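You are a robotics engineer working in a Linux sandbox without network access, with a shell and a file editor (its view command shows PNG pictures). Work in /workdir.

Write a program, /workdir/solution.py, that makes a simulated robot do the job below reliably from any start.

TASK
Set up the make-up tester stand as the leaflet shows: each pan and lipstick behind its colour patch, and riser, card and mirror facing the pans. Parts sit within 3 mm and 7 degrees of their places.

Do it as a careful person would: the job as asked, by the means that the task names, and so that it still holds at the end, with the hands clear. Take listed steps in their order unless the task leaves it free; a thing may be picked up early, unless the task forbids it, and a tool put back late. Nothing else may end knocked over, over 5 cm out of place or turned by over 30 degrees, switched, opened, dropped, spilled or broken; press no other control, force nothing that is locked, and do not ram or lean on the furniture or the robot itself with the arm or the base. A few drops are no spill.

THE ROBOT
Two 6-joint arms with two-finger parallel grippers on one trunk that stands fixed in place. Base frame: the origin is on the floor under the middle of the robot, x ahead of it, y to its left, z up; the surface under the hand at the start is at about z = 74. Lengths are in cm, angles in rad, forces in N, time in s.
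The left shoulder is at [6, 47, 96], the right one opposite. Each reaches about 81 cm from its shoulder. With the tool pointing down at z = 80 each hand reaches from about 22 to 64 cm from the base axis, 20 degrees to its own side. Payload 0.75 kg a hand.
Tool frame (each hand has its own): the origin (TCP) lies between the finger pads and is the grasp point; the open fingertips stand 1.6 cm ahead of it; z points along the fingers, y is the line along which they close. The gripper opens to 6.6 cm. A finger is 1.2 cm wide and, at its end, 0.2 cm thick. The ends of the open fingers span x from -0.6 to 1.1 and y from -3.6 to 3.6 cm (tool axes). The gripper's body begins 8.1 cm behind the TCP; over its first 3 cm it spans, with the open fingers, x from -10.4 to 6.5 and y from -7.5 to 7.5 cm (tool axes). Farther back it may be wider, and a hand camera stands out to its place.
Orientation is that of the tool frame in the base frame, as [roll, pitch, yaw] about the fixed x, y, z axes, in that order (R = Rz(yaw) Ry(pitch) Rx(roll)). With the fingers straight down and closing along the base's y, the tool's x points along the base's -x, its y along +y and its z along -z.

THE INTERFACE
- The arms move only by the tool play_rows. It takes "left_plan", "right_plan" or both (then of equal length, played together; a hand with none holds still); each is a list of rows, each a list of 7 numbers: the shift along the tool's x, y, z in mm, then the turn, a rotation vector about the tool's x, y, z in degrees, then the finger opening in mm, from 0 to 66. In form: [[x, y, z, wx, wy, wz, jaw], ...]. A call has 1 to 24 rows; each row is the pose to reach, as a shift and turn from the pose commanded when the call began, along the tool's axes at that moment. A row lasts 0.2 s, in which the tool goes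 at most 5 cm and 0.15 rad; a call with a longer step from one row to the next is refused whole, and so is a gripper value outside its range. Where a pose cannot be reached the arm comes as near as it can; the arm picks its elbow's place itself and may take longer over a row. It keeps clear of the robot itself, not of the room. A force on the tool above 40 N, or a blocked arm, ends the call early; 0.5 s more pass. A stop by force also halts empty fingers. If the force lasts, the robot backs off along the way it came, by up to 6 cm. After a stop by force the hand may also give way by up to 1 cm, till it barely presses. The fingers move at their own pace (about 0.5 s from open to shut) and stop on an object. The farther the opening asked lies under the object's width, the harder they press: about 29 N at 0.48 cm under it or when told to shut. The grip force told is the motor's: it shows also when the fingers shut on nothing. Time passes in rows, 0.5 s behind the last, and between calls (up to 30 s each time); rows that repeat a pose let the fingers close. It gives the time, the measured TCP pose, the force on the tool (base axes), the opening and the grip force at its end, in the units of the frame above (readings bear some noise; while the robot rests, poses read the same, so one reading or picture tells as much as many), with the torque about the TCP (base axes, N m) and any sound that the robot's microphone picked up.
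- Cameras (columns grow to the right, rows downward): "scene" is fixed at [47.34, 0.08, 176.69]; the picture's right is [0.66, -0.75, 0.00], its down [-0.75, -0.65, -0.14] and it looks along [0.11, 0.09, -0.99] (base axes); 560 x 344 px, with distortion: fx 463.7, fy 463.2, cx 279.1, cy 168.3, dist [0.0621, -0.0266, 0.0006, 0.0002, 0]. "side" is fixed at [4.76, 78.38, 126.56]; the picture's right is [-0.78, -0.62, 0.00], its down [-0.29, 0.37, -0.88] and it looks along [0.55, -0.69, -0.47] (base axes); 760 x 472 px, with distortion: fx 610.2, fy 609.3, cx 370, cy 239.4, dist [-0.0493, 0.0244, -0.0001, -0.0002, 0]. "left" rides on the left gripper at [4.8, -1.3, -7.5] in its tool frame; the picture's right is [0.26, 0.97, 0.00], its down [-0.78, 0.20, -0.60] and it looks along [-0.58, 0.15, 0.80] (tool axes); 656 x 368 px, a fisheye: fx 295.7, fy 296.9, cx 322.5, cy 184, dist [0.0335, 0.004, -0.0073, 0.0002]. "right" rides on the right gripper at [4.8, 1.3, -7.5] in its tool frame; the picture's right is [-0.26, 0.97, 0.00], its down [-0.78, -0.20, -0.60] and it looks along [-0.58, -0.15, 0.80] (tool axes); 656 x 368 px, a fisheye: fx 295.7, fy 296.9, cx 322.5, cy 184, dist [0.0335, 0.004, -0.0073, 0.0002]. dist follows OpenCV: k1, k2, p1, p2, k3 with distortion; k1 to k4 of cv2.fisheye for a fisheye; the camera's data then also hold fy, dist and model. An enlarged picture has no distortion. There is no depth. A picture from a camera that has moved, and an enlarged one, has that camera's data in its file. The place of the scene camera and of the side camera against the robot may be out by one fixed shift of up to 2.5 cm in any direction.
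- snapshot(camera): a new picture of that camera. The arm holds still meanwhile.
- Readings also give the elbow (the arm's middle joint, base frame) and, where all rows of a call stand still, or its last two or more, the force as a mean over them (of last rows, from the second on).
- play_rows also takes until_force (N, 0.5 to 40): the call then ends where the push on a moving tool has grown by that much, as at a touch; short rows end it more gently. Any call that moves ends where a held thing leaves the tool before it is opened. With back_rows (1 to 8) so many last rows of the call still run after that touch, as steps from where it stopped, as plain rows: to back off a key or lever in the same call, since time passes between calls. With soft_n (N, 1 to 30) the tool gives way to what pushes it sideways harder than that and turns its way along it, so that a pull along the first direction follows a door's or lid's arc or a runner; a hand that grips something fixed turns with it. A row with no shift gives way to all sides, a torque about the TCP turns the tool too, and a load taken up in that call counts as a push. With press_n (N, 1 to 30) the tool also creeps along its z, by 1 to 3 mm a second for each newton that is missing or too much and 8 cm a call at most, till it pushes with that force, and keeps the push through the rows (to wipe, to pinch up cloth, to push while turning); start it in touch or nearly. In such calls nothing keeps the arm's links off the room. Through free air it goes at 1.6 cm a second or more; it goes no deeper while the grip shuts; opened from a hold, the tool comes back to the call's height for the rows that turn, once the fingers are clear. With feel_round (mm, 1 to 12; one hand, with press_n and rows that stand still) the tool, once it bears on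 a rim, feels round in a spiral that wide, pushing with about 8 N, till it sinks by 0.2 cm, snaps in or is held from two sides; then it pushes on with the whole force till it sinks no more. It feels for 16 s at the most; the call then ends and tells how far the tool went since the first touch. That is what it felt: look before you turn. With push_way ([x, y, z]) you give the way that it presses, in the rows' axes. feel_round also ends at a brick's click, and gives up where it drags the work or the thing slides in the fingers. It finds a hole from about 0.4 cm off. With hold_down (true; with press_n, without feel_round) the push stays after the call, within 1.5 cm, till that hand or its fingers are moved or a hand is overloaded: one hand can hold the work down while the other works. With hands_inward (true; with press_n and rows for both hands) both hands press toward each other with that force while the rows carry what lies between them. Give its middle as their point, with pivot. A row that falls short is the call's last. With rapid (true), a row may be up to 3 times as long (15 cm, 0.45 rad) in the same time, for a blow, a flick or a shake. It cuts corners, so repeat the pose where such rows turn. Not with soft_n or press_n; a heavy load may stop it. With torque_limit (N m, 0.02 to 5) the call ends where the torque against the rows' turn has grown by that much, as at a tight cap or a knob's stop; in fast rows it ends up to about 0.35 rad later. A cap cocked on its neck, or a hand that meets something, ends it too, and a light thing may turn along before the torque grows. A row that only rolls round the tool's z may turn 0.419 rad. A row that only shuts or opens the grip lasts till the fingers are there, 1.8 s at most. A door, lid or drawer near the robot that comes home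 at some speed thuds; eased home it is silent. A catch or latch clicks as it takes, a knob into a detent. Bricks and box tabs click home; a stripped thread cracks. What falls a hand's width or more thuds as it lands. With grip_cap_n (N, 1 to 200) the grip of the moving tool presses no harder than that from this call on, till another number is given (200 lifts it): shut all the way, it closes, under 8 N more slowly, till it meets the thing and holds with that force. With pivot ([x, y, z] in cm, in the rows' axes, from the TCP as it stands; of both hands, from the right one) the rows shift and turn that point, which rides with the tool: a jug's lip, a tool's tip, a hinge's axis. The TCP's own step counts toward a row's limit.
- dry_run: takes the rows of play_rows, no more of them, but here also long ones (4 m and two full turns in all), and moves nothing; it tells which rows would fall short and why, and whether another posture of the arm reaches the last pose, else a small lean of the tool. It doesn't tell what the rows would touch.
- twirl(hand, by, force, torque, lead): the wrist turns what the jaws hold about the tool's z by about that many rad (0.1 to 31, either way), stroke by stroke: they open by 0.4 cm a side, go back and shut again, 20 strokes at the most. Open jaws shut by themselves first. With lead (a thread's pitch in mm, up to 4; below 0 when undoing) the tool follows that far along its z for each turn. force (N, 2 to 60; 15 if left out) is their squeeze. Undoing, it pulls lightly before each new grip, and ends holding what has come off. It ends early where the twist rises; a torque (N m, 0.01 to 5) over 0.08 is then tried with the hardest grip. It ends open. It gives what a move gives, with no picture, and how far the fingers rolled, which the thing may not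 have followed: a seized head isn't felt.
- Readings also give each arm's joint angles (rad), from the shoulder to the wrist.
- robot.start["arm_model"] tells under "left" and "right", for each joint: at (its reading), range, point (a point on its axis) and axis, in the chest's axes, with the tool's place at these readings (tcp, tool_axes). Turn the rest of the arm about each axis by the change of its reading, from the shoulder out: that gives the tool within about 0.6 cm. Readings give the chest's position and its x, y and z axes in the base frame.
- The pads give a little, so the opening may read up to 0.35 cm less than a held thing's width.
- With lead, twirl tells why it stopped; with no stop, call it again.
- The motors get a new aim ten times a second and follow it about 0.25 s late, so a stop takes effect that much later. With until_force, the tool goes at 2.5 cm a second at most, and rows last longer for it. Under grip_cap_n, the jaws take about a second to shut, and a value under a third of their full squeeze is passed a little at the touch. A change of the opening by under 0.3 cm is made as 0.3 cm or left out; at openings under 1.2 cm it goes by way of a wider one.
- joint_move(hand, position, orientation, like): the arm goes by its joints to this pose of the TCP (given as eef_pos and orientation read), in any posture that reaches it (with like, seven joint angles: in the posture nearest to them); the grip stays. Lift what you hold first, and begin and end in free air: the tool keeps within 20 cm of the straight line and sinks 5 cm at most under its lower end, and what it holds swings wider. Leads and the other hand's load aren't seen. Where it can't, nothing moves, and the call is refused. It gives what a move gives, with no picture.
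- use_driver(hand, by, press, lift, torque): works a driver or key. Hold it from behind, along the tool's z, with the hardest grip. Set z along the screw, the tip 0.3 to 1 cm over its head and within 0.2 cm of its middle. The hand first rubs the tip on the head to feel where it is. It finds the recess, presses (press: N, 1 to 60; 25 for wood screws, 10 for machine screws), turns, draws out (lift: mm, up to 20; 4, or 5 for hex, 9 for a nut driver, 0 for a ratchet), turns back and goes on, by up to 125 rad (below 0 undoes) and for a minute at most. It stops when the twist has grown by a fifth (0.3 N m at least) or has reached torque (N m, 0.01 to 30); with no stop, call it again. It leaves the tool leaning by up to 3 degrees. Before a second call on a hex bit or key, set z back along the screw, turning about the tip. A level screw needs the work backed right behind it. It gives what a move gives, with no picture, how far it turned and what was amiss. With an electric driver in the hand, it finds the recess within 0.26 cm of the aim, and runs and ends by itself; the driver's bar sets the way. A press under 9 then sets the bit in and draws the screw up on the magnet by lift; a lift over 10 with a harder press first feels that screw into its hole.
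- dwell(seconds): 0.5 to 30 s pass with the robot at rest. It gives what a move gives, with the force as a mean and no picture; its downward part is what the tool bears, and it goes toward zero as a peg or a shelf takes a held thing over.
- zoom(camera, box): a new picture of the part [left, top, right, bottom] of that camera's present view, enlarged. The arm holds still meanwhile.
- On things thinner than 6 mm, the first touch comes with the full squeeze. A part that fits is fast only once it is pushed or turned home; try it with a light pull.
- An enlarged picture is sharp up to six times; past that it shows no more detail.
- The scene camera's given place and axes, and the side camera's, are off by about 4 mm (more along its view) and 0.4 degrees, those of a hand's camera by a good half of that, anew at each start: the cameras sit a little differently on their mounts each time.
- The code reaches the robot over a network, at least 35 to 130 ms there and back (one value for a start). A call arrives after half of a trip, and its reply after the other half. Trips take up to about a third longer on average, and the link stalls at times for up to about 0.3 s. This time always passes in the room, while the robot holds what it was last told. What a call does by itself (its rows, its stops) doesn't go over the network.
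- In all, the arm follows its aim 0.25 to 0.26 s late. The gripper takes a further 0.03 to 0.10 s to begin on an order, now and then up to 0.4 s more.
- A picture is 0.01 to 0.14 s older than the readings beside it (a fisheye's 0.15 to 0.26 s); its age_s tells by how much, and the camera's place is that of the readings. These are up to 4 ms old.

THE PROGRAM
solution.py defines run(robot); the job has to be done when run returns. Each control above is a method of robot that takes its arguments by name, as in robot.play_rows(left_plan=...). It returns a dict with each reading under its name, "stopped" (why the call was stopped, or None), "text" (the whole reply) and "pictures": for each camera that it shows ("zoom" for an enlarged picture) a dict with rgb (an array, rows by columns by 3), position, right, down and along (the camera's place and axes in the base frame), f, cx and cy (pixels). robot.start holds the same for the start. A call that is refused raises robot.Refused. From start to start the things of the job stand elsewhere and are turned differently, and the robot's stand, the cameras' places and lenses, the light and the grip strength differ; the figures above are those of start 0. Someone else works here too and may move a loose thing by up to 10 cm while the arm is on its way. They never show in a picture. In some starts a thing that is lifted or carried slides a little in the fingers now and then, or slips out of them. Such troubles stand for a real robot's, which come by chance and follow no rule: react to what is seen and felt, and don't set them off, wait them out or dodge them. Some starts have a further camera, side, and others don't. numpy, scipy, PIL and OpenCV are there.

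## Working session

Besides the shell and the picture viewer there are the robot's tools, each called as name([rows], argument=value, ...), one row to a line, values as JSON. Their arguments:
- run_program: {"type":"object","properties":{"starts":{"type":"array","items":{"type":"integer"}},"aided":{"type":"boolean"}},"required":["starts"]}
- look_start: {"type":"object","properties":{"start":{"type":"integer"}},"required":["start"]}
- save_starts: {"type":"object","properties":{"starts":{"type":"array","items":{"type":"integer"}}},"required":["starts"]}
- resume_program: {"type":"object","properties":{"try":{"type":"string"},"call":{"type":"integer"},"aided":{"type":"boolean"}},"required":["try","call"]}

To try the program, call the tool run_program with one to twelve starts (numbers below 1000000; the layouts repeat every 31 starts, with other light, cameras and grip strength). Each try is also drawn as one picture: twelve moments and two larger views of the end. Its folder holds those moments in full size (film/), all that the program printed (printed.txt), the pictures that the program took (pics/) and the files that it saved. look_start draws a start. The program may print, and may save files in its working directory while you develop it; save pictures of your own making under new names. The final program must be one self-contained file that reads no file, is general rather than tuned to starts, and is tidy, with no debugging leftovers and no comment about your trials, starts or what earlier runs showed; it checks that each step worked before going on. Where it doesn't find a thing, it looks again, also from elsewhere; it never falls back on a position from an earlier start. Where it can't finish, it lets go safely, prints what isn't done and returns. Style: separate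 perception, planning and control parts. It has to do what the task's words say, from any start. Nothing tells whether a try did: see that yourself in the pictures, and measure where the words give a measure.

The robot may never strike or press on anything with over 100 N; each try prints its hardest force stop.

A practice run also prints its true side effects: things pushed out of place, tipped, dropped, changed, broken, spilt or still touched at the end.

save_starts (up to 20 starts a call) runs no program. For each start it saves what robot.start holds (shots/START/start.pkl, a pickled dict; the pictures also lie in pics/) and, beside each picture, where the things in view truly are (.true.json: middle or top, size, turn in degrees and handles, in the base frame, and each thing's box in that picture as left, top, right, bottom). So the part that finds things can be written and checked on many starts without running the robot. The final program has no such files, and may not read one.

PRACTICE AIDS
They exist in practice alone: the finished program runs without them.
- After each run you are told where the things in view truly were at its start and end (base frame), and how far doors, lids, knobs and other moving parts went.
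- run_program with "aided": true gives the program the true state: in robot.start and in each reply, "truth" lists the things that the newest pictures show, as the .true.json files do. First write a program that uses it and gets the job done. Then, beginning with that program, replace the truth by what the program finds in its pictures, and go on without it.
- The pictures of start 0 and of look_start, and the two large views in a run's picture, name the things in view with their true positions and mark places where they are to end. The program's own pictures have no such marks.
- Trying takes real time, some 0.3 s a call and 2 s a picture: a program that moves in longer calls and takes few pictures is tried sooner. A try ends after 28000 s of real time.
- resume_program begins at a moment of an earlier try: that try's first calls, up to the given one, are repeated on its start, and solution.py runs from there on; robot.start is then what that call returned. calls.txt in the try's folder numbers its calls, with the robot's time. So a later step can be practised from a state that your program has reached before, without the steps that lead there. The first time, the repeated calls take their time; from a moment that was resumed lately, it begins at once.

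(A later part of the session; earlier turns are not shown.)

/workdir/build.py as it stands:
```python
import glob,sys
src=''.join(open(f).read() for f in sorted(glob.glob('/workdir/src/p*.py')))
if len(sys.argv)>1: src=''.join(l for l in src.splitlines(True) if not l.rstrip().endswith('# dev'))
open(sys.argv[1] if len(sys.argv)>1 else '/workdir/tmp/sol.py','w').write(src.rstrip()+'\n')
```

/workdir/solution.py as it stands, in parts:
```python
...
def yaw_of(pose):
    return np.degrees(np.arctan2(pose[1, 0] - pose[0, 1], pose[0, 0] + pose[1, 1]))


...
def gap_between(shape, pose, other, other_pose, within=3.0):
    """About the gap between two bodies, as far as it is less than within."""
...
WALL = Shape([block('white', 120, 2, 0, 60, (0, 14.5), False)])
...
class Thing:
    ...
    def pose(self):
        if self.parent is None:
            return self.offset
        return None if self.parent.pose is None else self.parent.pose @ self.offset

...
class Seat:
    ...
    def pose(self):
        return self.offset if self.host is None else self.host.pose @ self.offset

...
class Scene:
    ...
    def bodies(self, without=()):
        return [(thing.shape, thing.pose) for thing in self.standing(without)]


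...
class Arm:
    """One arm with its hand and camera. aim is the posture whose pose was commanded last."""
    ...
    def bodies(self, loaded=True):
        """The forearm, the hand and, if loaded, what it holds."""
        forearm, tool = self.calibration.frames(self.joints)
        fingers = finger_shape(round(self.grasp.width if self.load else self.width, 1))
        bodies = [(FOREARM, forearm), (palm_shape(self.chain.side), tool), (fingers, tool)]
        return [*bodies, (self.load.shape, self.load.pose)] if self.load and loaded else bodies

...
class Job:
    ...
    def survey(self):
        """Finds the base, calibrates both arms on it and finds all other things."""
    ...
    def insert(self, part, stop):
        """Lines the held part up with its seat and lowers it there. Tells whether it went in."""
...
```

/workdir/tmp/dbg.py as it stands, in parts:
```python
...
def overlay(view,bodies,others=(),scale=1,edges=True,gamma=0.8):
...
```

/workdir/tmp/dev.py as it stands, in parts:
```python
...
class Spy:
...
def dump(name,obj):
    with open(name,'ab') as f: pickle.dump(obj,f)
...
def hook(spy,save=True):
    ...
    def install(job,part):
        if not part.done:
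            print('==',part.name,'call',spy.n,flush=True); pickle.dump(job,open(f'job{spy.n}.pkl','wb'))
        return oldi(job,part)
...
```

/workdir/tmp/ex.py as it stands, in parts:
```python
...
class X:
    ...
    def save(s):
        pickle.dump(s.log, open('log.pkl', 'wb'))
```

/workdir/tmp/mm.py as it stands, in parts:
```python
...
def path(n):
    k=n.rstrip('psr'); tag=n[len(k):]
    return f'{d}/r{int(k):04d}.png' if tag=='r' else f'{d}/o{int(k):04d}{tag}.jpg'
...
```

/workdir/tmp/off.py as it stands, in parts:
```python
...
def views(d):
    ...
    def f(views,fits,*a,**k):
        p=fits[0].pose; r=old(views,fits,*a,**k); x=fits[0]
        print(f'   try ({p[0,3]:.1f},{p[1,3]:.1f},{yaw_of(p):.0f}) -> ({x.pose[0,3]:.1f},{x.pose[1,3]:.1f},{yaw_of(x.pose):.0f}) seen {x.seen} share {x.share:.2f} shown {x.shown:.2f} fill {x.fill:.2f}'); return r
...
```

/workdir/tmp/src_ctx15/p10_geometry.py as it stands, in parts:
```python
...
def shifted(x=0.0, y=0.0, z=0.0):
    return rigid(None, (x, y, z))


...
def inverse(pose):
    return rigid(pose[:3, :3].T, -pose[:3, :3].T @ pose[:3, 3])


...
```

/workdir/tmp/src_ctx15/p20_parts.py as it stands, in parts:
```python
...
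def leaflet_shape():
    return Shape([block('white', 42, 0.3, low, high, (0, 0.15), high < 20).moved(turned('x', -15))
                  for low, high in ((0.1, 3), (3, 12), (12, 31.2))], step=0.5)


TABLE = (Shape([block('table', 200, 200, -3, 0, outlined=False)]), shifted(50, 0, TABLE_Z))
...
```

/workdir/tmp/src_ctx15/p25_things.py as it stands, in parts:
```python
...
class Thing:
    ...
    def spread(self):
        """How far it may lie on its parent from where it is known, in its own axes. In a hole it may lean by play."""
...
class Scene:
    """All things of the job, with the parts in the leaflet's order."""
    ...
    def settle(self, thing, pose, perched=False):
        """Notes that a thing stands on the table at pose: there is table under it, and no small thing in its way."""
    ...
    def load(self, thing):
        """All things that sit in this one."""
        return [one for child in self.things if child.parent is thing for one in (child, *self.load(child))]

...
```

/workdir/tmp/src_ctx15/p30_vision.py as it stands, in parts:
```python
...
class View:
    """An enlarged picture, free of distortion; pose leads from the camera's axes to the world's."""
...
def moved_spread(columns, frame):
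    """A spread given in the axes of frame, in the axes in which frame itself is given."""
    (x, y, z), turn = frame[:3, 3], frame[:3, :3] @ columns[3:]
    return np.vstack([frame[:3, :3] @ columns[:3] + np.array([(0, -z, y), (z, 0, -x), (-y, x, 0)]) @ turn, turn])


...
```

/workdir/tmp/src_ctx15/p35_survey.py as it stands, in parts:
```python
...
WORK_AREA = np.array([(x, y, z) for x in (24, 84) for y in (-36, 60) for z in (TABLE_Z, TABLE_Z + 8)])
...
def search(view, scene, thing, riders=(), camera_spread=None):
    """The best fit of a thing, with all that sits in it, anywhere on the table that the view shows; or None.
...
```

View /workdir/tmp/m.png

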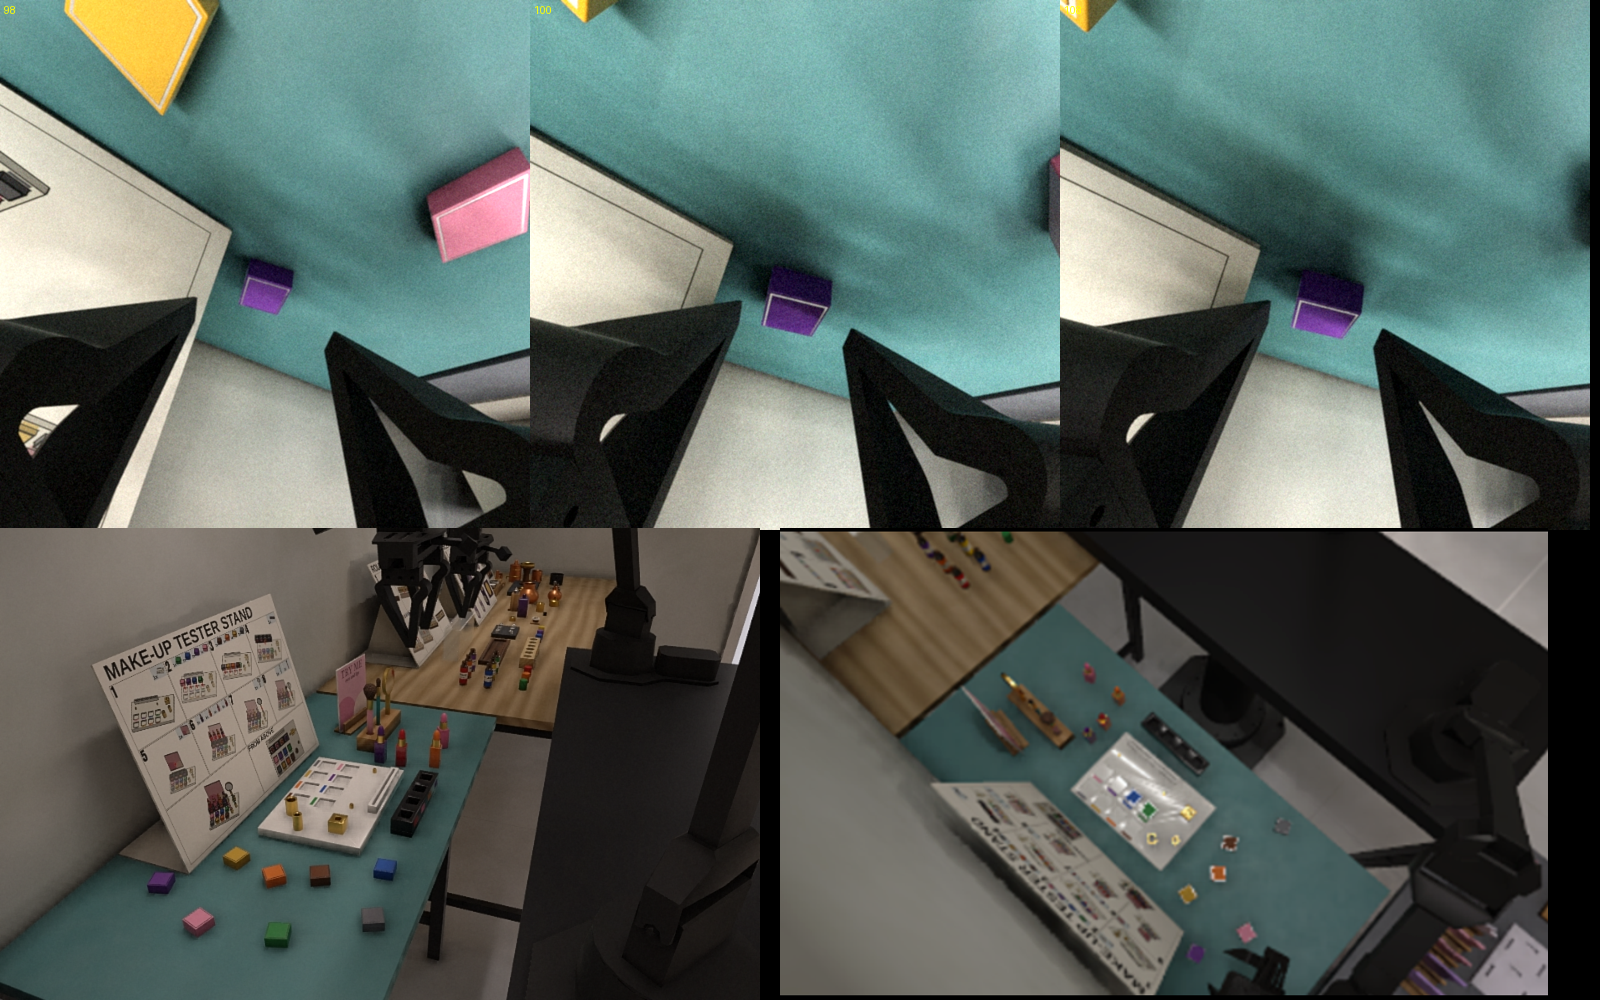

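```bash
cd /workdir && cat tmp/dev.py; cat tmp/short.py; sed -n 1,200p src/p35_survey.py
```

```text
from dbg import *
import sol,time,os
NAMES={'base':'white tester base','riser':'black lipstick riser','big brush':'big blusher brush','slim brush':'slim eyeshadow brush'}
def tname(n): return NAMES.get(n) or n.replace('rose','pink').replace(' pan',' eyeshadow pan').replace(' lipstick',' tester lipstick')
def short(n): return n.replace(' lipstick','L').replace(' pan','P')
TIMES={}
class Spy:
    def __init__(s,robot,n=0): s.r=robot; s.start=robot.start; s.Refused=robot.Refused; s.n=n
    def __getstate__(s): return {'n':s.n,'start':s.start}
    def __setstate__(s,d): s.__dict__.update(d)
    def __getattr__(s,k):
        if k.startswith('__') or k=='r': raise AttributeError(k)
        f=getattr(s.r,k)
        def g(**a):
            if s.n>1250: raise RuntimeError('dev cap')
            s.n+=1; t=time.time(); r=f(**a); TIMES[k]=TIMES.get(k,0)+time.time()-t; TIMES['n'+k]=TIMES.get('n'+k,0)+1
            if k=='zoom': s.pic=dict(r['pictures']['zoom'])
            elif r['stopped']: print('  STOPPED',s.n,r['stopped'],'|',repr(r['text'][-200:]))
            return r
        return g
def dump(name,obj):
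    with open(name,'ab') as f: pickle.dump(obj,f)
def load(name):
    out=[]
    with open(name,'rb') as f:
        while True:
            try: out.append(pickle.load(f))
            except EOFError: return out
def hook(spy,save=True):
    old=sol.align; oldp=sol.fit_part; olds=sol.search_all; oldv=sol.View.__init__; oldi=sol.Job.install
    def init(self,p):
        oldv(self,p); self.n=spy.n
        Image.fromarray(p['rgb']).save(f'r{spy.n:04d}.png',compress_level=1); dump('cams.pkl',(spy.n,{k:v for k,v in p.items() if k!='rgb'}))
    sol.View.__init__=init
    def show(view,bodies,others,tag):
        if save and tag=='s': Image.fromarray(overlay(view,bodies,[TABLE,*others])).save(f'o{view.n:04d}{tag}.jpg',quality=88)
    def align(view,arm,scene,others=(),*a,**k):
        before=arm.pose; t=time.time()
        fits=old(view,arm,scene,others,*a,**k)
        d=six_of(inverse(before)@arm.pose)
        print(f'  look {view.n} {arm.name[0]} {length(d[:3]):.2f}cm {np.degrees(length(d[3:])):.1f}d',' '.join(f"{short(t.name)}:{f.share:.1f}/{f.fill:.1f}/{f.seen}" for t,f in fits.items() if f.seen>=30 and (not f.good or t is scene.base)),f'{time.time()-t:.1f}s')
        dump('looks.pkl',dict(n=view.n,riders=[p for s,p in arm.bodies()],arm=arm.name,cam=view.pose,tool=arm.pose,width=arm.width,load=arm.load and (arm.load.name,arm.load.pose),fits={t.name:(f.pose,f.seen,f.share,f.fill) for t,f in fits.items()}))
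        show(view,[(t.shape,f.pose) for t,f in fits.items()],[*arm.bodies(),*others],'')
        return fits
    def fit_part(views,part,play,others,**k):
        before=part.pose; f=oldp(views,part,play,others,**k); d=six_of(inverse(before)@f.pose)
        print(f'  part {[v.n for v in views]} {f.share:.2f}/{f.fill:.2f}/{f.seen}',d[:3].round(2),np.degrees(d[3:]).round(1))
        dump('looks.pkl',dict(part=part.name,ns=[v.n for v in views],pose=f.pose,before=before))
        for v in views: show(v,[(part.shape,f.pose)],others,'p')
        return f
    def search_all(view,scene,riders=()):
        if not scene.missing: return
        t=time.time(); m=scene.missing; olds(view,scene,riders); new=[x for x in m if x.pose is not None]
        print('  found',view.n,' '.join(f'{short(x.name)}({x.pose[0,3]:.1f},{x.pose[1,3]:.1f},{yaw_of(x.pose):.0f})' for x in new),f'{time.time()-t:.1f}s')
        show(view,scene.bodies(),[(s,view.pose@p) for s,p in riders],'s')
    def install(job,part):
        if not part.done:
            print('==',part.name,'call',spy.n,flush=True); pickle.dump(job,open(f'job{spy.n}.pkl','wb'))
        return oldi(job,part)
    oldf=sol.Arm.follow
    def follow(arm,path,trust=2.5):
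        rec=dict(n=spy.n+1,arm=arm.name,start=arm.joints,goal=np.array(path[-1]),before=arm.ways,free=trust>0,trust=trust,sag=arm.band.sag.copy(),rows=len(path),load=arm.load and arm.load.name,slack=arm.band.slack.copy())
        ok=oldf(arm,path,trust); rec.update(aim=arm.aim,ok=ok,end=arm.joints,ways=arm.ways,state=arm.calibration.state.copy(),width=arm.width); dump('moves.pkl',rec); return ok
    sol.Arm.follow=follow
    sol.align=align; sol.fit_part=fit_part; sol.search_all=search_all; sol.Job.install=install
def resumed(robot,path):
    job=pickle.load(open(path,'rb')); spy=job.robot; spy.r=robot; spy.Refused=robot.Refused; hook(spy); return job
import sys; sys.path.insert(0,'/workdir/tmp')
from dev import *
import traceback,json
def run(robot):
    out=sys.stdout; sys.stdout=open('log.txt','w',buffering=1); t0=time.time()
    st=os.getcwd().split('start')[-1]; cfg=json.load(open('/workdir/tmp/short.json')); cfg=cfg.get(st,cfg['*'])
    robot=Spy(robot); hook(robot); oldp=sol.Job.pick; drops=dict(cfg.get('drop',{}))
    def pick(job,part,stop):
        oldp(job,part,stop)
        if part.name in drops:
            height,tip,*over=drops.pop(part.name); arm=stop.arm
            arm.straight(shifted(z=6)@arm.pose)
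            if over:
                at=carry(job.scene.base.pose,[*over,0])[:2] if abs(over[0])<20 else np.array(over)
                job.travel(arm,shifted(*(at-part.pose[:2,3]))@arm.pose)
            if tip:
                goals=[arm.pose@turned('x',t) for t in (tip,-tip)]
                job.travel(arm,min(goals,key=lambda g:strain(arm,[g])))
            arm.straight(shifted(z=TABLE_Z+height-carry(part.pose,part.shape.points)[:,2].min())@arm.pose)
            robot.play_rows(**{f'{arm.name}_plan':[[0,0,0,0,0,0,10*arm.grasp.width+20]]*7}); print('DROPPED',part.name,robot.n)
            arm.jaw=arm.grasp.width+2; arm.straight(arm.pose@shifted(z=-6)); arm.jaw=0
    sol.Job.pick=pick; oldf=sol.Job.find_front; flips=list(cfg.get('flip',[]))
    def find_front(job,part):
        oldf(job,part)
        if part.name in flips: flips.remove(part.name); part.offset=part.offset@turned('z',180); part.front_evidence=5; print('FLIPPED',part.name)
    sol.Job.find_front=find_front
    try:
        job=sol.Job(robot); job.survey()
        for part in job.scene.parts:
            if part.name in cfg['parts']: job.install(part)
        job.inspect(); print('undone',[p.name for p in job.scene.parts if p.name in cfg['parts'] and not p.done])
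    except Exception: traceback.print_exc(file=sys.stdout)
    sys.stdout.close(); sys.stdout=out
    L=open('log.txt').read().splitlines()
    print(f'{robot.n} calls {time.time()-t0:.0f}s',' | '.join([l.strip()[:90] for l in L if l.startswith('Trouble')][:8]+L[-1:]))
# ---------------------------------------------------------------------------
# Perception: seeking things
# ---------------------------------------------------------------------------

WORK_AREA = np.array([(x, y, z) for x in (24, 84) for y in (-36, 60) for z in (TABLE_Z, TABLE_Z + 8)])
PERCHES = (0.8, 1.7, 2.7, 4.2)  # heights over the table at which a dropped part may come to rest on the base


def ring_round(footprint, count=32):
    """Points a little way round a footprint, level with its lowest one, and the outward direction at each."""
    rim = ConvexHull(np.vstack([footprint[:, :2] + step for step in circle(0.7, 8)]))
    rim = rim.points[np.r_[rim.vertices, rim.vertices[0]]]
    along = np.r_[0, np.cumsum(length(np.diff(rim, axis=0)))]
    ring = np.column_stack([np.interp(np.linspace(0, along[-1], count + 1), along, column) for column in rim.T])
    ring = np.insert(ring, 2, footprint[:, 2].min(), axis=1)
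    return (ring[1:] + ring[:-1]) / 2, np.cross(unit(np.diff(ring, axis=0)), (0, 0, 1))


def promise(view, shape, pose, ring, others):
    """How well the picture has a shape's colours, and table at the points ring, where nothing hides them."""
    (shown, fill), eye = filling(view, shape, pose, others), view.pose[:3, 3]
    unhidden = cast(eye, unit(ring - eye), [(shape, pose), *others])[0] > length(ring - eye)
    free = view.shows(view.pixels(ring)) & unhidden
    return (shown > 0.25) * fill * (view.has(ring[free], COLOUR_INDEX['table']).sum() + 0.7) / (free.sum() + 1)


def guesses(view, shape, rest, yaws, others):
    """The poses, in the attitude rest, at which the picture best shows the shape's colours with table around."""
    rest = shifted(*-carry(rest, shape.solids[0].points.mean(0))[:2]) @ rest
    footprint, fillers, eye = carry(rest, shape.solids[0].points), carry(rest, shape.fillers[:40]), view.pose[:3, 3]
    size, (ring, outward) = length(footprint[:, :2]).max(), ring_round(footprint)
    frames = [turned('z', yaw) for yaw in yaws]
    sides = np.column_stack([circle(0.7, 8), np.full(8, 0.7)])
    colours = np.array([cast(80 * side, unit(fillers - 80 * side), [(shape, rest)])[1] for side in sides])
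    commonest = np.array([[np.bincount(row).argmax()] for row in colours])

    step = 0.5 if size < 3 else 1.0
    grid = np.mgrid[WORK_AREA[0, 0]:WORK_AREA[-1, 0]:step, WORK_AREA[0, 1]:WORK_AREA[-1, 1]:step].reshape(2, -1).T
    places = np.column_stack([grid, np.full(len(grid), TABLE_Z)])
    places = places[view.resolves(places, size)]
    chief = np.flatnonzero(np.bincount(colours.ravel()) > 0.1 * colours.size)
    likely = np.zeros(len(places), bool)
    for height in np.percentile(fillers[:, 2], (40,) if size < 3 else (15, 50, 90)):
        points = places + (0, 0, height)
        coloured = np.flatnonzero(np.max([view.has(points, colour) for colour in chief], axis=0) > 0.4)
        likely[coloured] |= cast(eye, unit(points[coloured] - eye), others)[0] > length(points[coloured] - eye)
    places, scores, poses = places[likely], [], []
    edges = np.random.default_rng(0).choice(np.flatnonzero(shape.outer < 0), 100)
    first, second = (normals[edges] @ rest[:3, :3].T for normals in (shape.first, shape.second))
    halo = carry(rest, shape.edge_points[edges]) + 0.5 * (first + second)
    for frame in frames:
        toward = unit(eye - places) @ frame[:3, :3]
        side = np.argmax(toward @ sides.T, axis=1)
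        facing, rim = toward @ outward.T > -0.1, (toward @ first.T) * (toward @ second.T) < 0
        bare = view.has(places[:, None] + carry(frame, ring), COLOUR_INDEX['table'])
        spill = view.has(places[:, None] + carry(frame, halo), commonest[side])
        scores.append(view.has(places[:, None] + carry(frame, fillers), colours[side]).mean(1) ** 2
                      * (0.3 + (bare * facing).sum(1) / facing.sum(1))
                      * (1 - (spill * rim).sum(1) / (rim.sum(1) + 1)) ** 2)
    scores = np.array(scores)
    while len(poses) < 8 + size ** 2 and scores.max(initial=0) > 0.04:
        turn, place = np.unravel_index(np.argmax(scores), scores.shape)
        frame = shifted(*places[place]) @ frames[turn]
        score = scores[turn, place] * promise(view, shape, frame @ rest, carry(frame, ring), others) ** 2
        poses.append((score, frame @ rest))
        alike = np.abs(wrapped(yaws - yaws[turn])) < (95 if size < 3 else 25)
        scores[np.ix_(alike, length(places - places[place]) < 1.2 + 0.08 * size)] = 0
    poses.sort(key=lambda entry: -entry[0])
    return [pose for score, pose in poses[:int(5 + size ** 2 / 20)] if score > 0.0005]


def stands_free(view, fit, others):
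    """Whether the picture shows the bare table round the foot of a fitted shape."""
    outline = visible_outline(view, fit.shape, fit.pose, others)
    points = carry(fit.pose, outline.points + 0.6 * outline.outward)
    low = (points[:, 2] < TABLE_Z + 3.2) & (outline.outer == COLOUR_INDEX['table'])
    return view.has(points[low], COLOUR_INDEX['table']).sum() > 0.6 * low.sum()


def merit(fit):
    return fit.fill * (fit.share - 0.35) * fit.seen ** 0.3


def worth(view, scene, thing, fit, others):
    """The merit of a thing's fit. The riser looks much alike on each of its long faces, but for its holes."""
    return merit(fit) + (hole_match(view, thing.shape, fit.pose, others) if thing is scene.riser else 0)


def mix_ups(shape, period=360):
    """Steps to poses that a fit is apt to confuse: a long shape slid along or reversed, a square one turned."""
    if shape.radius > LONG:
        return [shifted(x=slide * shape.radius) @ turned('z', yaw)
                for slide in np.linspace(-0.45, 0.45, 7) for yaw in (0, 180)]
    return [turned('z', yaw) for yaw in (30, 60) if period == 90]


def search(view, scene, thing, riders=(), camera_spread=None):
    """The best fit of a thing, with all that sits in it, anywhere on the table that the view shows; or None.

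    With camera_spread the view's pose is refined along with it.
    """
    def tried(pose):
        fit, view.pose = Fit(shape, pose, level_spread(pose, 1.5, 15)), start
        fit_shapes([view], [fit], [TABLE, *bodies], riders, camera_spread, searches)
        return fit, view.pose

    def refined(fit, camera):
        """Once more from there, with play for all that sits in the thing."""
        view.pose, fits = camera, {thing: Fit(thing.shape, fit.pose, fit.spread)}
        for one in scene.load(thing):
            fits[one] = Fit(one.shape, fits[one.parent].pose @ one.offset, one.spread, fits[one.parent])
        fit_shapes([view], list(fits.values()), [TABLE, *bodies], riders, camera_spread, searches[-4:])
        whole = not any(one.gone for one in fits.values())
        return replace(pooled(list(fits.values())), shape=shape) if whole else fit, view.pose

    def by_merit(entries):
        return sorted(entries, key=lambda entry: -worth(view, scene, thing, entry[0], hiding))

    shape, bodies, start = scene.assembly(thing), scene.bodies([thing, *scene.load(thing)]), view.pose
    hiding, small = [*bodies, *((rider, start @ pose) for rider, pose in riders)], shape.radius < SMALL
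    searches = (12, 7, 4, 3) if small else FAR
    found = [] if thing.pose is None else [refined(*tried(thing.pose))]
    if not (found and found[0][0].share > 0.7):
        found = by_merit([*found, *(tried(pose) for rest in thing.rests
                                    for pose in guesses(view, shape, *rest, hiding))])
    if found and 0.3 < found[0][0].share < 0.8:
        found = by_merit([*found, *(tried(found[0][0].pose @ step) for step in mix_ups(shape, thing.period))])
    if not small:
        found[:2] = [refined(*entry) if entry[0].share > 0.25 else entry for entry in found[:2]]
    rivals = [body for body in bodies if small or body[0].radius > SMALL]
    for fit, view.pose in by_merit(found):
        if fit.convincing and fit.in_view and not miscoloured(view, thing, fit.pose, hiding) and (
                thing is scene.base
                or stands_free(view, fit, [TABLE, *hiding])
                and not any(clash(shape, fit.pose, *body) for body in rivals)):
            return fit
    view.pose = start
    return None


def search_seats(view, scene, thing, riders):
    """Notes a lost thing if the view shows it at one of its seats."""
    for seat in thing.seats:
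        if thing.strayed and seat.host.pose is not None:
            fit = Fit(thing.shape, seat.pose, spread(0.3, 0.3, 0.3, 3, 3, 3))
            fit_shapes([view], [fit], [TABLE, *scene.bodies([thing])], riders, searches=NEAR)
            if fit.convincing and fit.in_view:
                thing.put(fit.pose, seat.host)


def search_dropped(view, scene, part, riders):
    """Notes a dropped part if the view shows it on the table or, clearly better, lying on other things."""
    plain, bodies, fits = search(view, scene, part, riders), scene.bodies(), []
    hiding = [*bodies, *((rider, view.pose @ pose) for rider, pose in riders)]
    novel = unexplained(view, [TABLE, *hiding])
    for (rest, yaws), height in () if plain and plain.share > 0.8 else itertools.product(part.rests, PERCHES):
        for pose in guesses(novel, part.shape, shifted(z=height) @ rest, yaws, hiding)[:3]:
            fits.append(Fit(part.shape, pose, askew_spread(part.shape, 0.6, 12)))
            fit_shapes([view], fits[-1:], [TABLE, *bodies], riders, searches=FAR)
    fits = [fit for fit in fits if fit.convincing and fit.in_view and not miscoloured(view, part, fit.pose, hiding)
            and abs(min(gap_between(part.shape, fit.pose, *body) for body in bodies)) < 0.7]
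    best = max(fits + [plain] * bool(plain), default=None,
               key=lambda fit: worth(view, scene, part, fit, hiding) + 0.6 * (fit is plain))
    if best:
        scene.settle(part, best.pose, perched=best is not plain)


def search_all(view, scene, riders=()):
    """Notes every missing thing that the view shows: the larger first, and among equals the most convincing."""
    for thing in scene.missing:
        search_seats(view, scene, thing, riders)
        if thing.pose is None and thing.dropped and not thing.sought:
            search_dropped(view, scene, thing, riders)
    for size in sorted({round(thing.shape.radius) for thing in scene.missing}, reverse=True):
        fits = {thing: fit for thing in scene.missing
                if round(thing.shape.radius) == size and (fit := search(view, scene, thing, riders))}
        for thing in sorted(fits, key=lambda thing: -merit(fits[thing])):
            clashes = any(clash(thing.shape, fits[thing].pose, *body) for body in scene.bodies())
            fit = search(view, scene, thing, riders) if clashes else fits[thing]
            if fit:
                scene.settle(thing, fit.pose)
```

```bash
cd /workdir && python3 build.py && cat > tmp/touch.py <<'EOF'
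import sys; sys.path.insert(0,'/workdir/tmp')
from dev import *
import traceback,json
def run(robot):
    out=sys.stdout; sys.stdout=open('log.txt','w',buffering=1); t0=time.time()
    robot=Spy(robot); hook(robot); job=sol.Job(robot); oldr=sol.Arm.read
    def read(arm,reply):
        oldr(arm,reply); L=job.scene.leaflet
        if L.pose is not None and hasattr(arm,'mount'):
            g=[round(float(gap_between(*b,L.shape,L.pose,6)),1) for b in arm.bodies(False)]+[round(float(gap_between(*b,WALL,L.pose,6)),1) for b in arm.bodies(False)]
            if min(g)<4: print('   gaps',robot.n,g,'leaflet',L.pose[:3,3].round(1),round(yaw_of(L.pose),1),'tool',arm.pose[:3,3].round(1),arm.pose[:3,2].round(2),'F',reply[arm.name+'_force'],'T',reply[arm.name+'_wrist_torque'],'ori',reply[arm.name+'_orientation']); dump('near.pkl',(robot.n,arm.pose,arm.width,L.pose,reply[arm.name+'_force'],reply[arm.name+'_wrist_torque'],reply['stopped']))
    sol.Arm.read=read
    try:
        job.survey()
        for part in job.scene.parts[:3]: job.install(part)
    except Exception: traceback.print_exc(file=sys.stdout)
    sys.stdout.close(); sys.stdout=out
    L=open('log.txt').read().splitlines()
    print(f'{robot.n} calls {time.time()-t0:.0f}s',' | '.join([l.strip()[:90] for l in L if l.startswith('Trouble')][:8]+L[-1:]))
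EOF
cp tmp/touch.py solution.py
```

```text
(no output)
```

run_program(starts=[180])

```text
start 180: the program ran to its end; ended at 247 s after 87 calls; force stops 0; side effects: none; picture: runs/048_start180/film.png
truly, at the start (base frame, cm): white tester base middle [49.5, 12.2, 76.1], turned 92.0 degrees; black lipstick riser middle [36.9, 9.1, 75.4], turned -90.0 degrees; blue eyeshadow pan middle [36.4, 26.3, 74.7], turned -84.0 degrees; grey eyeshadow pan middle [34.8, 35.8, 74.7], turned 114.0 degrees; brown eyeshadow pan middle [44.3, 30.5, 74.7], turned -63.0 degrees; pink eyeshadow pan middle [54.6, 43.6, 74.7], turned -108.0 degrees; orange eyeshadow pan middle [50.1, 32.7, 74.7], turned 43.0 degrees; green eyeshadow pan middle [44.5, 42.0, 74.7], turned -73.0 degrees; gold eyeshadow pan middle [57.0, 31.1, 74.7], turned -104.0 degrees; purple eyeshadow pan middle [63.7, 39.2, 74.7], turned -74.0 degrees; orange tester lipstick middle [37.5, -6.1, 77.7], turned -87.0 degrees; purple tester lipstick middle [47.6, -4.5, 77.7], turned -89.0 degrees; red tester lipstick middle [43.5, -4.4, 77.7], turned -81.0 degrees; pink tester lipstick middle [38.0, -14.1, 77.7], turned -56.0 degrees; big blusher brush middle [51.5, -9.4, 80.9], turned -91.0 degrees; slim eyeshadow brush middle [51.4, -13.9, 80.7], turned -91.0 degrees
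truly, at the end (base frame, cm): white tester base middle [49.5, 12.2, 76.1], turned 92.0 degrees; black lipstick riser middle [36.9, 9.1, 75.4], turned -90.0 degrees; blue eyeshadow pan middle [50.6, 10.8, 75.8], turned 92.0 degrees; grey eyeshadow pan middle [34.8, 35.8, 74.7], turned 114.0 degrees; brown eyeshadow pan middle [44.3, 30.5, 74.7], turned -63.0 degrees; pink eyeshadow pan middle [54.6, 43.6, 74.7], turned -108.0 degrees; orange eyeshadow pan middle [50.1, 32.7, 74.7], turned 43.0 degrees; green eyeshadow pan middle [50.5, 14.8, 75.8], turned -88.0 degrees; gold eyeshadow pan middle [57.0, 31.1, 74.7], turned -104.0 degrees; purple eyeshadow pan middle [50.8, 6.8, 75.8], turned -88.0 degrees; orange tester lipstick middle [37.5, -6.1, 77.7], turned -87.0 degrees; purple tester lipstick middle [47.6, -4.5, 77.7], turned -89.0 degrees; red tester lipstick middle [43.5, -4.4, 77.7], turned -81.0 degrees; pink tester lipstick middle [38.0, -14.1, 77.7], turned -56.0 degrees; big blusher brush middle [51.5, -9.4, 80.9], turned -91.0 degrees; slim eyeshadow brush middle [51.4, -13.9, 80.7], turned -91.0 degrees
87 calls 252s    left purple pan [-0.03  0.01  0.01] [ 0.4 -0.1 -0.1] 0.86 0.96 / 0.87 0.96
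```

```bash
cd /workdir && cp tmp/final_v2.py solution.py; cut -c1-260 runs/048_start180/log.txt | grep -v "^  part\|sunk\|miss" | head -90
```

```text
  look 9 l 0.04cm 0.1d base:0.8/0.9/626 leaflet:0.2/0.9/132 0.2s
  found 9 purpleP(64.0,39.1,14) brownP(44.4,30.9,26) orangeP(50.3,33.0,41) goldP(57.1,31.2,75) purpleL(46.8,-4.3,90) orangeL(36.3,-5.7,74) redL(42.6,-4.1,96) 10.9s
  look 13 r 0.04cm 0.1d base:0.7/0.9/925 0.7s
  found 13 greenP(45.0,42.7,20) blueP(36.4,27.0,6) greyP(35.0,36.7,23) riser(36.4,9.7,-92) 10.9s
  look 16 l 0.41cm 0.5d base:0.6/0.9/682 0.8s
  found 16 pinkP(55.1,43.7,-19) 3.2s
  look 19 r 0.19cm 0.4d base:0.5/0.9/549 1.0s
  found 19 holder(50.3,-14.7,-93) roseL(37.0,-13.5,124) 7.5s
  look 21 r 0.21cm 0.4d base:0.7/1.0/524 1.4s
  found 21 foot(57.3,-17.9,-99) 3.2s
== green pan call 21
green pan cost [('left', 15, 0.0, 2.67), ('left', 15, 0.0, 2.67)] 2
  look 24 l 0.24cm 0.3d base:0.6/0.9/523 mirror:0.2/0.9/98 slim brush:0.2/0.3/48 1.6s
  look 26 l 0.16cm 0.3d base:0.7/0.9/388 1.3s
  look 32 l 0.12cm 0.5d base:0.8/0.9/364 leaflet:0.0/1.0/30 1.0s
  look 33 r 0.36cm 0.3d base:0.8/0.9/535 leaflet:0.0/0.8/47 0.9s
  look 37 l 0.03cm 0.1d base:0.8/0.8/333 1.0s
  look 38 r 0.03cm 0.1d base:0.8/0.9/548 leaflet:0.0/0.8/44 1.0s
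  look 42 l 0.03cm 0.1d base:0.8/0.9/491 leaflet:0.0/0.9/51 0.8s
  look 43 r 0.02cm 0.1d base:0.8/1.0/617 leaflet:0.0/0.9/49 1.3s
   rim green pan 0.53 0.91 / 0.71
   left green pan [ 0.02 -0.06  0.07] [-0.4 -0.1  0.6] 0.71 0.90 / 0.71 0.90
== blue pan call 43
blue pan cost [('left', 15, 0.0, 2.67), ('left', 15, 0.0, 2.67)] 2
  look 46 l 0.04cm 0.5d base:0.9/0.7/80 0.3s
  look 48 l 0.09cm 0.2d base:0.9/1.0/52 0.3s
  look 54 l 0.06cm 0.4d base:0.8/1.0/308 0.9s
  look 55 r 0.08cm 0.2d base:0.8/0.9/560 leaflet:0.0/0.9/39 pinkP:0.3/0.5/40 1.1s
  look 59 l 0.03cm 0.1d base:0.8/0.9/271 0.9s
  look 60 r 0.03cm 0.1d base:0.8/1.0/565 leaflet:0.0/0.9/35 1.2s
  look 65 l 0.05cm 0.2d base:0.8/0.9/434 1.3s
  look 66 r 0.06cm 0.1d base:0.8/1.0/665 leaflet:0.0/1.0/49 1.6s
   rim blue pan 0.49 0.90 / 0.67
   left blue pan [-0.02 -0.06  0.05] [0.3 0.  0.7] 0.67 0.87 / 0.67 0.87
== purple pan call 66
purple pan cost [('left', 40, 0.0, 2.67), ('left', 40, 0.0, 2.67)] 2
  look 68 l 0.15cm 0.1d leaflet:0.0/0.9/48 0.8s
   gaps 69 [6.0, 1.8, 2.5, 6.0, 6.0, 6.0] leaflet [61.9 15.1 74. ] -92.4 tool [63.6 40.4 77.5] [ 0.16 -0.63 -0.76] F [-15.1, -0.3, 3.9] T [-0.07, 0.21, -0.22] ori [3.122, 0.663, 1.775]
  look 70 l 0.05cm 0.1d leaflet:0.0/0.8/31 0.6s
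   gaps 71 [6.0, 1.3, 2.0, 6.0, 6.0, 6.0] leaflet [61.9 15.1 74. ] -92.4 tool [63.8 39.9 76.5] [ 0.16 -0.62 -0.77] F [-14.8, -0.7, 4.5] T [-0.04, 0.2, -0.22] ori [3.122, 0.661, 1.773]
   gaps 72 [6.0, 1.2, 1.9, 6.0, 6.0, 6.0] leaflet [61.9 15.1 74. ] -92.4 tool [63.7 39.8 76.5] [ 0.16 -0.62 -0.77] F [-4.4, -1.2, 0.0] T [0.2, -0.19, 0.12] ori [3.126, 0.663, 1.773]
   gaps 73 [6.0, 1.2, 1.9, 6.0, 6.0, 6.0] leaflet [61.9 15.1 74. ] -92.4 tool [63.7 39.8 76.5] [ 0.16 -0.62 -0.77] F [-4.0, -0.5, 0.1] T [0.07, -0.19, 0.16] ori [3.129, 0.661, 1.777]
   gaps 74 [6.0, 1.3, 1.9, 6.0, 6.0, 6.0] leaflet [61.9 15.1 74. ] -92.4 tool [63.6 39.7 78.4] [ 0.15 -0.63 -0.76] F [15.5, 1.1, -6.5] T [0.08, -0.26, 0.23] ori [3.137, 0.662, 1.777]
  look 76 l 0.11cm 0.3d base:0.8/0.9/318 redL:0.4/0.6/32 1.0s
  look 77 r 0.04cm 0.1d base:0.8/0.9/547 1.1s
  look 81 l 0.07cm 0.1d base:0.8/0.8/195 1.1s
  look 82 r 0.04cm 0.1d base:0.8/0.9/534 orangeP:0.6/0.2/54 1.2s
  look 86 l 0.06cm 0.1d base:0.8/0.9/479 redL:0.4/0.5/31 1.3s
  look 87 r 0.03cm 0.1d base:0.8/1.0/587 1.5s
   rim purple pan 0.60 0.97 / 0.87
   left purple pan [-0.03  0.01  0.01] [ 0.4 -0.1 -0.1] 0.86 0.96 / 0.87 0.96
```

```bash
cd /workdir && cat > tmp/z1.py <<'EOF'
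import sys; sys.path.insert(0,'/workdir/tmp')
from off import *
import json,glob
def pic(d,n):
    p=json.load(open(f'{d}/pics/{n:03d}_zoom.json')); p['rgb']=np.asarray(Image.open(f'{d}/pics/{n:03d}_zoom.png').convert('RGB')); return p
def first(d):
    ns=sorted(int(f.split('/')[-1][:3]) for f in glob.glob(d+'/pics/*_zoom.png'))
    view=View(pic(d,ns[2])); scene=Scene()
    play = moved_spread(spread(z=1.5, rx=0.3, ry=0.3), inverse(view.pose) @ shifted(*WORK_AREA.mean(0)))
    out=[]
    for thing in (scene.base, scene.leaflet):
        if fit := search(view, scene, thing, camera_spread=play if thing is scene.base else None):
            scene.settle(thing, fit.pose); out.append(f'{thing.name} {fit.pose[:3,3].round(1)} {yaw_of(fit.pose):.1f} share {fit.share:.2f} seen {fit.seen} ends {fit.ends:.2f}')
        else: out.append(f'{thing.name} NONE')
    return view,scene,out
if __name__=='__main__':
    ims=[]
    for d in ('/workdir/runs/047_start180','/workdir/runs/048_start180'):
        v,sc,out=first(d); print(d,out); ims.append(overlay(v,sc.bodies(),[TABLE]))
    Image.fromarray(np.hstack(ims)).save('/workdir/tmp/m.png')
EOF
python3 tmp/z1.py
```

```text
/workdir/runs/047_start180 ['base NONE', 'leaflet [62.9 14.7 74. ] -91.2 share 1.00 seen 129.0 ends 1.00']
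/workdir/runs/048_start180 ['base NONE', 'leaflet [62.9 14.7 74. ] -91.2 share 1.00 seen 129.0 ends 1.00']
```

View /workdir/tmp/m.png

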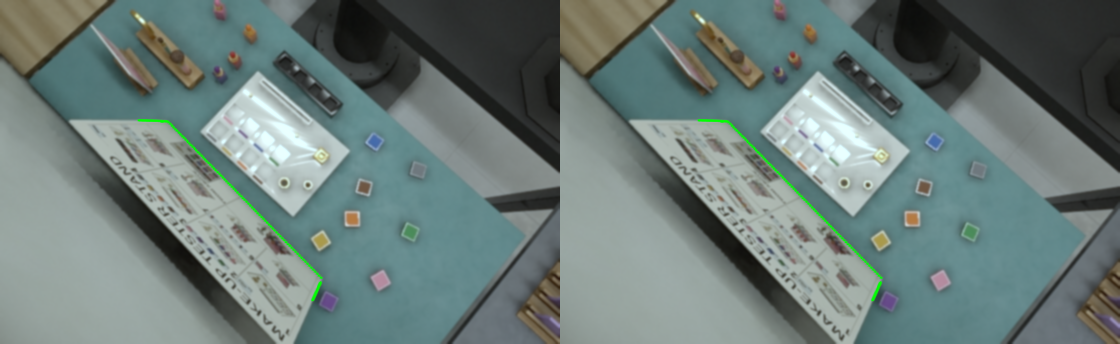

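```bash
cd /workdir && cat > tmp/z2.py <<'EOF'
import sys; sys.path.insert(0,'/workdir/tmp')
from off import *
import glob
d='/workdir/runs/048_start180'; ims=[]
for r,v,b in views(d):
    if 'leaflet' in r['fits']:
        f=r['fits']['leaflet']; print(r['n'],r['arm'],f[0][:3,3].round(1),round(yaw_of(f[0]),1),f[1],round(f[2],2))
        if r['n'] in (9,13,16,19,33,68):
            im=Image.fromarray(overlay(v,[(leaflet_shape(),f[0])],[TABLE,*b])); im.thumbnail((520,520)); ims.append(im)
m=Image.new('RGB',(1560,1040))
for i,im in enumerate(ims): m.paste(im,(i%3*520,i//3*520))
m.save('/workdir/tmp/m.png')
for d in sorted(glob.glob('/workdir/runs/039_*')+glob.glob('/workdir/runs/042_*')+glob.glob('/workdir/runs/046_*')):
    F=[r['fits']['leaflet'] for r in load(d+'/looks.pkl') if 'fits' in r and 'leaflet' in r['fits'] and r['fits']['leaflet'][1]>=30]
    P=np.array([[*f[0][:2,3],yaw_of(f[0])] for f in F]); print(d[-12:],len(F),'median share %.2f'%np.median([f[2] for f in F]),P[0].round(1),np.median(P,0).round(1),P.std(0).round(2))
EOF
python3 tmp/z2.py
```

```text
9 left [62.3 15.3 74. ] -91.6 132 0.21
13 right [61.6 14.7 74. ] -91.7 132 0.59
16 left [61.4 14.7 74. ] -92.5 88 0.95
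19 right [61.3 15.  74. ] -92.3 89 0.9
21 right [61.4 15.1 74. ] -92.5 39 0.97
24 left [61.6 15.1 74. ] -92.4 93 0.76
26 left [61.9 15.1 74. ] -92.4 66 0.68
32 left [61.9 15.1 74. ] -92.4 30 0.0
33 right [62.  15.1 74. ] -92.4 47 0.02
37 left [61.9 15.  74. ] -92.4 24 0.0
38 right [62. 15. 74.] -92.4 44 0.0
42 left [61.8 15.  74. ] -92.4 51 0.0
43 right [62.  15.1 74. ] -92.4 49 0.0
54 left [61.9 15.  74. ] -92.4 20 0.0
55 right [62. 15. 74.] -92.4 39 0.0
59 left [61.8 15.1 74. ] -92.4 15 0.0
60 right [61.8 15.1 74. ] -92.3 35 0.03
65 left [61.9 15.1 74. ] -92.4 27 0.0
66 right [62. 15. 74.] -92.4 49 0.0
68 left [61.7 15.1 74. ] -92.3 48 0.02
70 left [61.8 15.1 74. ] -92.4 31 0.0
76 left [61.5 15.1 74. ] -92.2 28 1.0
77 right [61.2 15.1 74. ] -92.4 32 0.94
81 left [61.6 15.1 74. ] -92.1 22 1.0
82 right [61.2 15.1 74. ] -92.4 29 1.0
86 left [61.4 15.1 74. ] -92.1 32 1.0
87 right [61.2 15.1 74. ] -92.4 44 1.0
039_start132 79 median share 0.64 [ 66.   21.4 -90. ] [ 66.2  21.4 -90.1] [0.17 0.25 0.15]
039_start133 64 median share 0.62 [ 68.3  16.2 -89.5] [ 68.6  15.6 -89.5] [0.21 0.31 0.24]
039_start134 78 median share 0.74 [ 66.8  17.4 -88.1] [ 67.4  18.3 -87.9] [0.29 0.44 0.24]
039_start135 80 median share 0.79 [ 61.9  15.9 -92.3] [ 62.1  15.9 -92.4] [0.23 0.59 0.2 ]
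039_start136 901 median share 0.49 [ 62.6  17.9 -90.3] [ 61.4  17.7 -91.1] [0.17 0.84 0.45]
039_start137 70 median share 0.67 [ 61.5  16.2 -92.1] [ 61.6  15.6 -92.3] [0.21 0.22 0.19]
039_start138 65 median share 0.86 [ 61.2  18.9 -88.8] [ 61.3  18.9 -88.9] [0.23 0.37 0.19]
039_start139 76 median share 0.78 [ 66.9  15.3 -91.3] [ 67.1  14.9 -91.5] [0.19 0.4  0.27]
039_start140 95 median share 0.69 [ 65.6  15.8 -89.5] [ 65.8  16.5 -89.6] [0.21 0.3  0.25]
039_start141 87 median share 0.83 [ 67.2  13.3 -89. ] [ 67.5  13.6 -89.2] [0.23 0.37 0.23]
039_start142 72 median share 0.74 [ 61.4  16.8 -91.5] [ 61.5  16.1 -91.6] [0.15 0.35 0.2 ]
039_start143 60 median share 0.34 [ 67.2  14.6 -86.5] [ 67.5  14.7 -85.7] [0.47 0.09 1.46]
042_start144 63 median share 0.68 [ 63.7  22.4 -88.7] [ 66.1  22.6 -86.2] [0.44 0.2  1.05]
042_start145 86 median share 0.83 [ 66.7  20.5 -89.5] [ 67.1  21.1 -89.6] [0.24 0.72 0.21]
042_start146 59 median share 0.61 [ 66.7  16.9 -89.1] [ 67.2  16.4 -88.2] [0.21 0.35 0.34]
042_start147 85 median share 0.77 [ 65.8  18.  -90.7] [ 66.1  18.  -90.7] [0.23 0.49 0.19]
042_start148 78 median share 0.66 [ 66.3  18.1 -88.4] [ 66.6  18.6 -88.4] [0.3  0.48 0.32]
042_start149 118 median share 0.95 [ 61.4  15.7 -91.2] [ 61.6  16.  -91.2] [0.27 0.4  0.26]
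042_start150 71 median share 0.59 [ 61.4  24.8 -91.6] [ 61.6  24.6 -91.7] [0.21 0.31 0.15]
042_start151 80 median share 0.88 [ 61.9  22.  -90.5] [ 62.1  20.9 -90.6] [0.21 0.44 0.14]
042_start152 73 median share 0.73 [ 66.8  13.4 -90.6] [ 67.   13.7 -90.6] [0.23 0.32 0.15]
042_start153 66 median share 0.77 [ 66.   18.5 -89.5] [ 66.3  20.3 -89.4] [0.18 0.65 0.15]
042_start154 85 median share 0.79 [ 66.1  17.3 -89.9] [ 66.4  17.4 -89.9] [0.25 0.35 0.19]
042_start155 83 median share 0.88 [ 66.4  16.1 -89.5] [ 66.7  16.8 -89.4] [0.21 0.55 0.24]
046_start144 18 median share 0.71 [ 63.7  22.4 -88.6] [ 65.9  22.2 -86.5] [0.65 0.42 1.14]
046_start145 33 median share 0.85 [ 66.7  20.5 -89.5] [ 66.9  20.4 -89.7] [0.2  0.44 0.11]
046_start146 24 median share 0.63 [ 66.7  17.7 -88.4] [ 67.1  17.  -87.4] [0.15 0.52 0.39]
046_start147 49 median share 0.80 [ 65.8  18.  -90.7] [ 66.   17.1 -90.8] [0.09 0.49 0.08]
046_start148 38 median share 0.82 [ 66.3  18.1 -88.4] [ 66.5  18.3 -88.6] [0.08 0.49 0.19]
046_start166 34 median share 0.86 [ 61.9  16.2 -92.3] [ 62.1  16.3 -92.4] [0.19 0.38 0.22]
```

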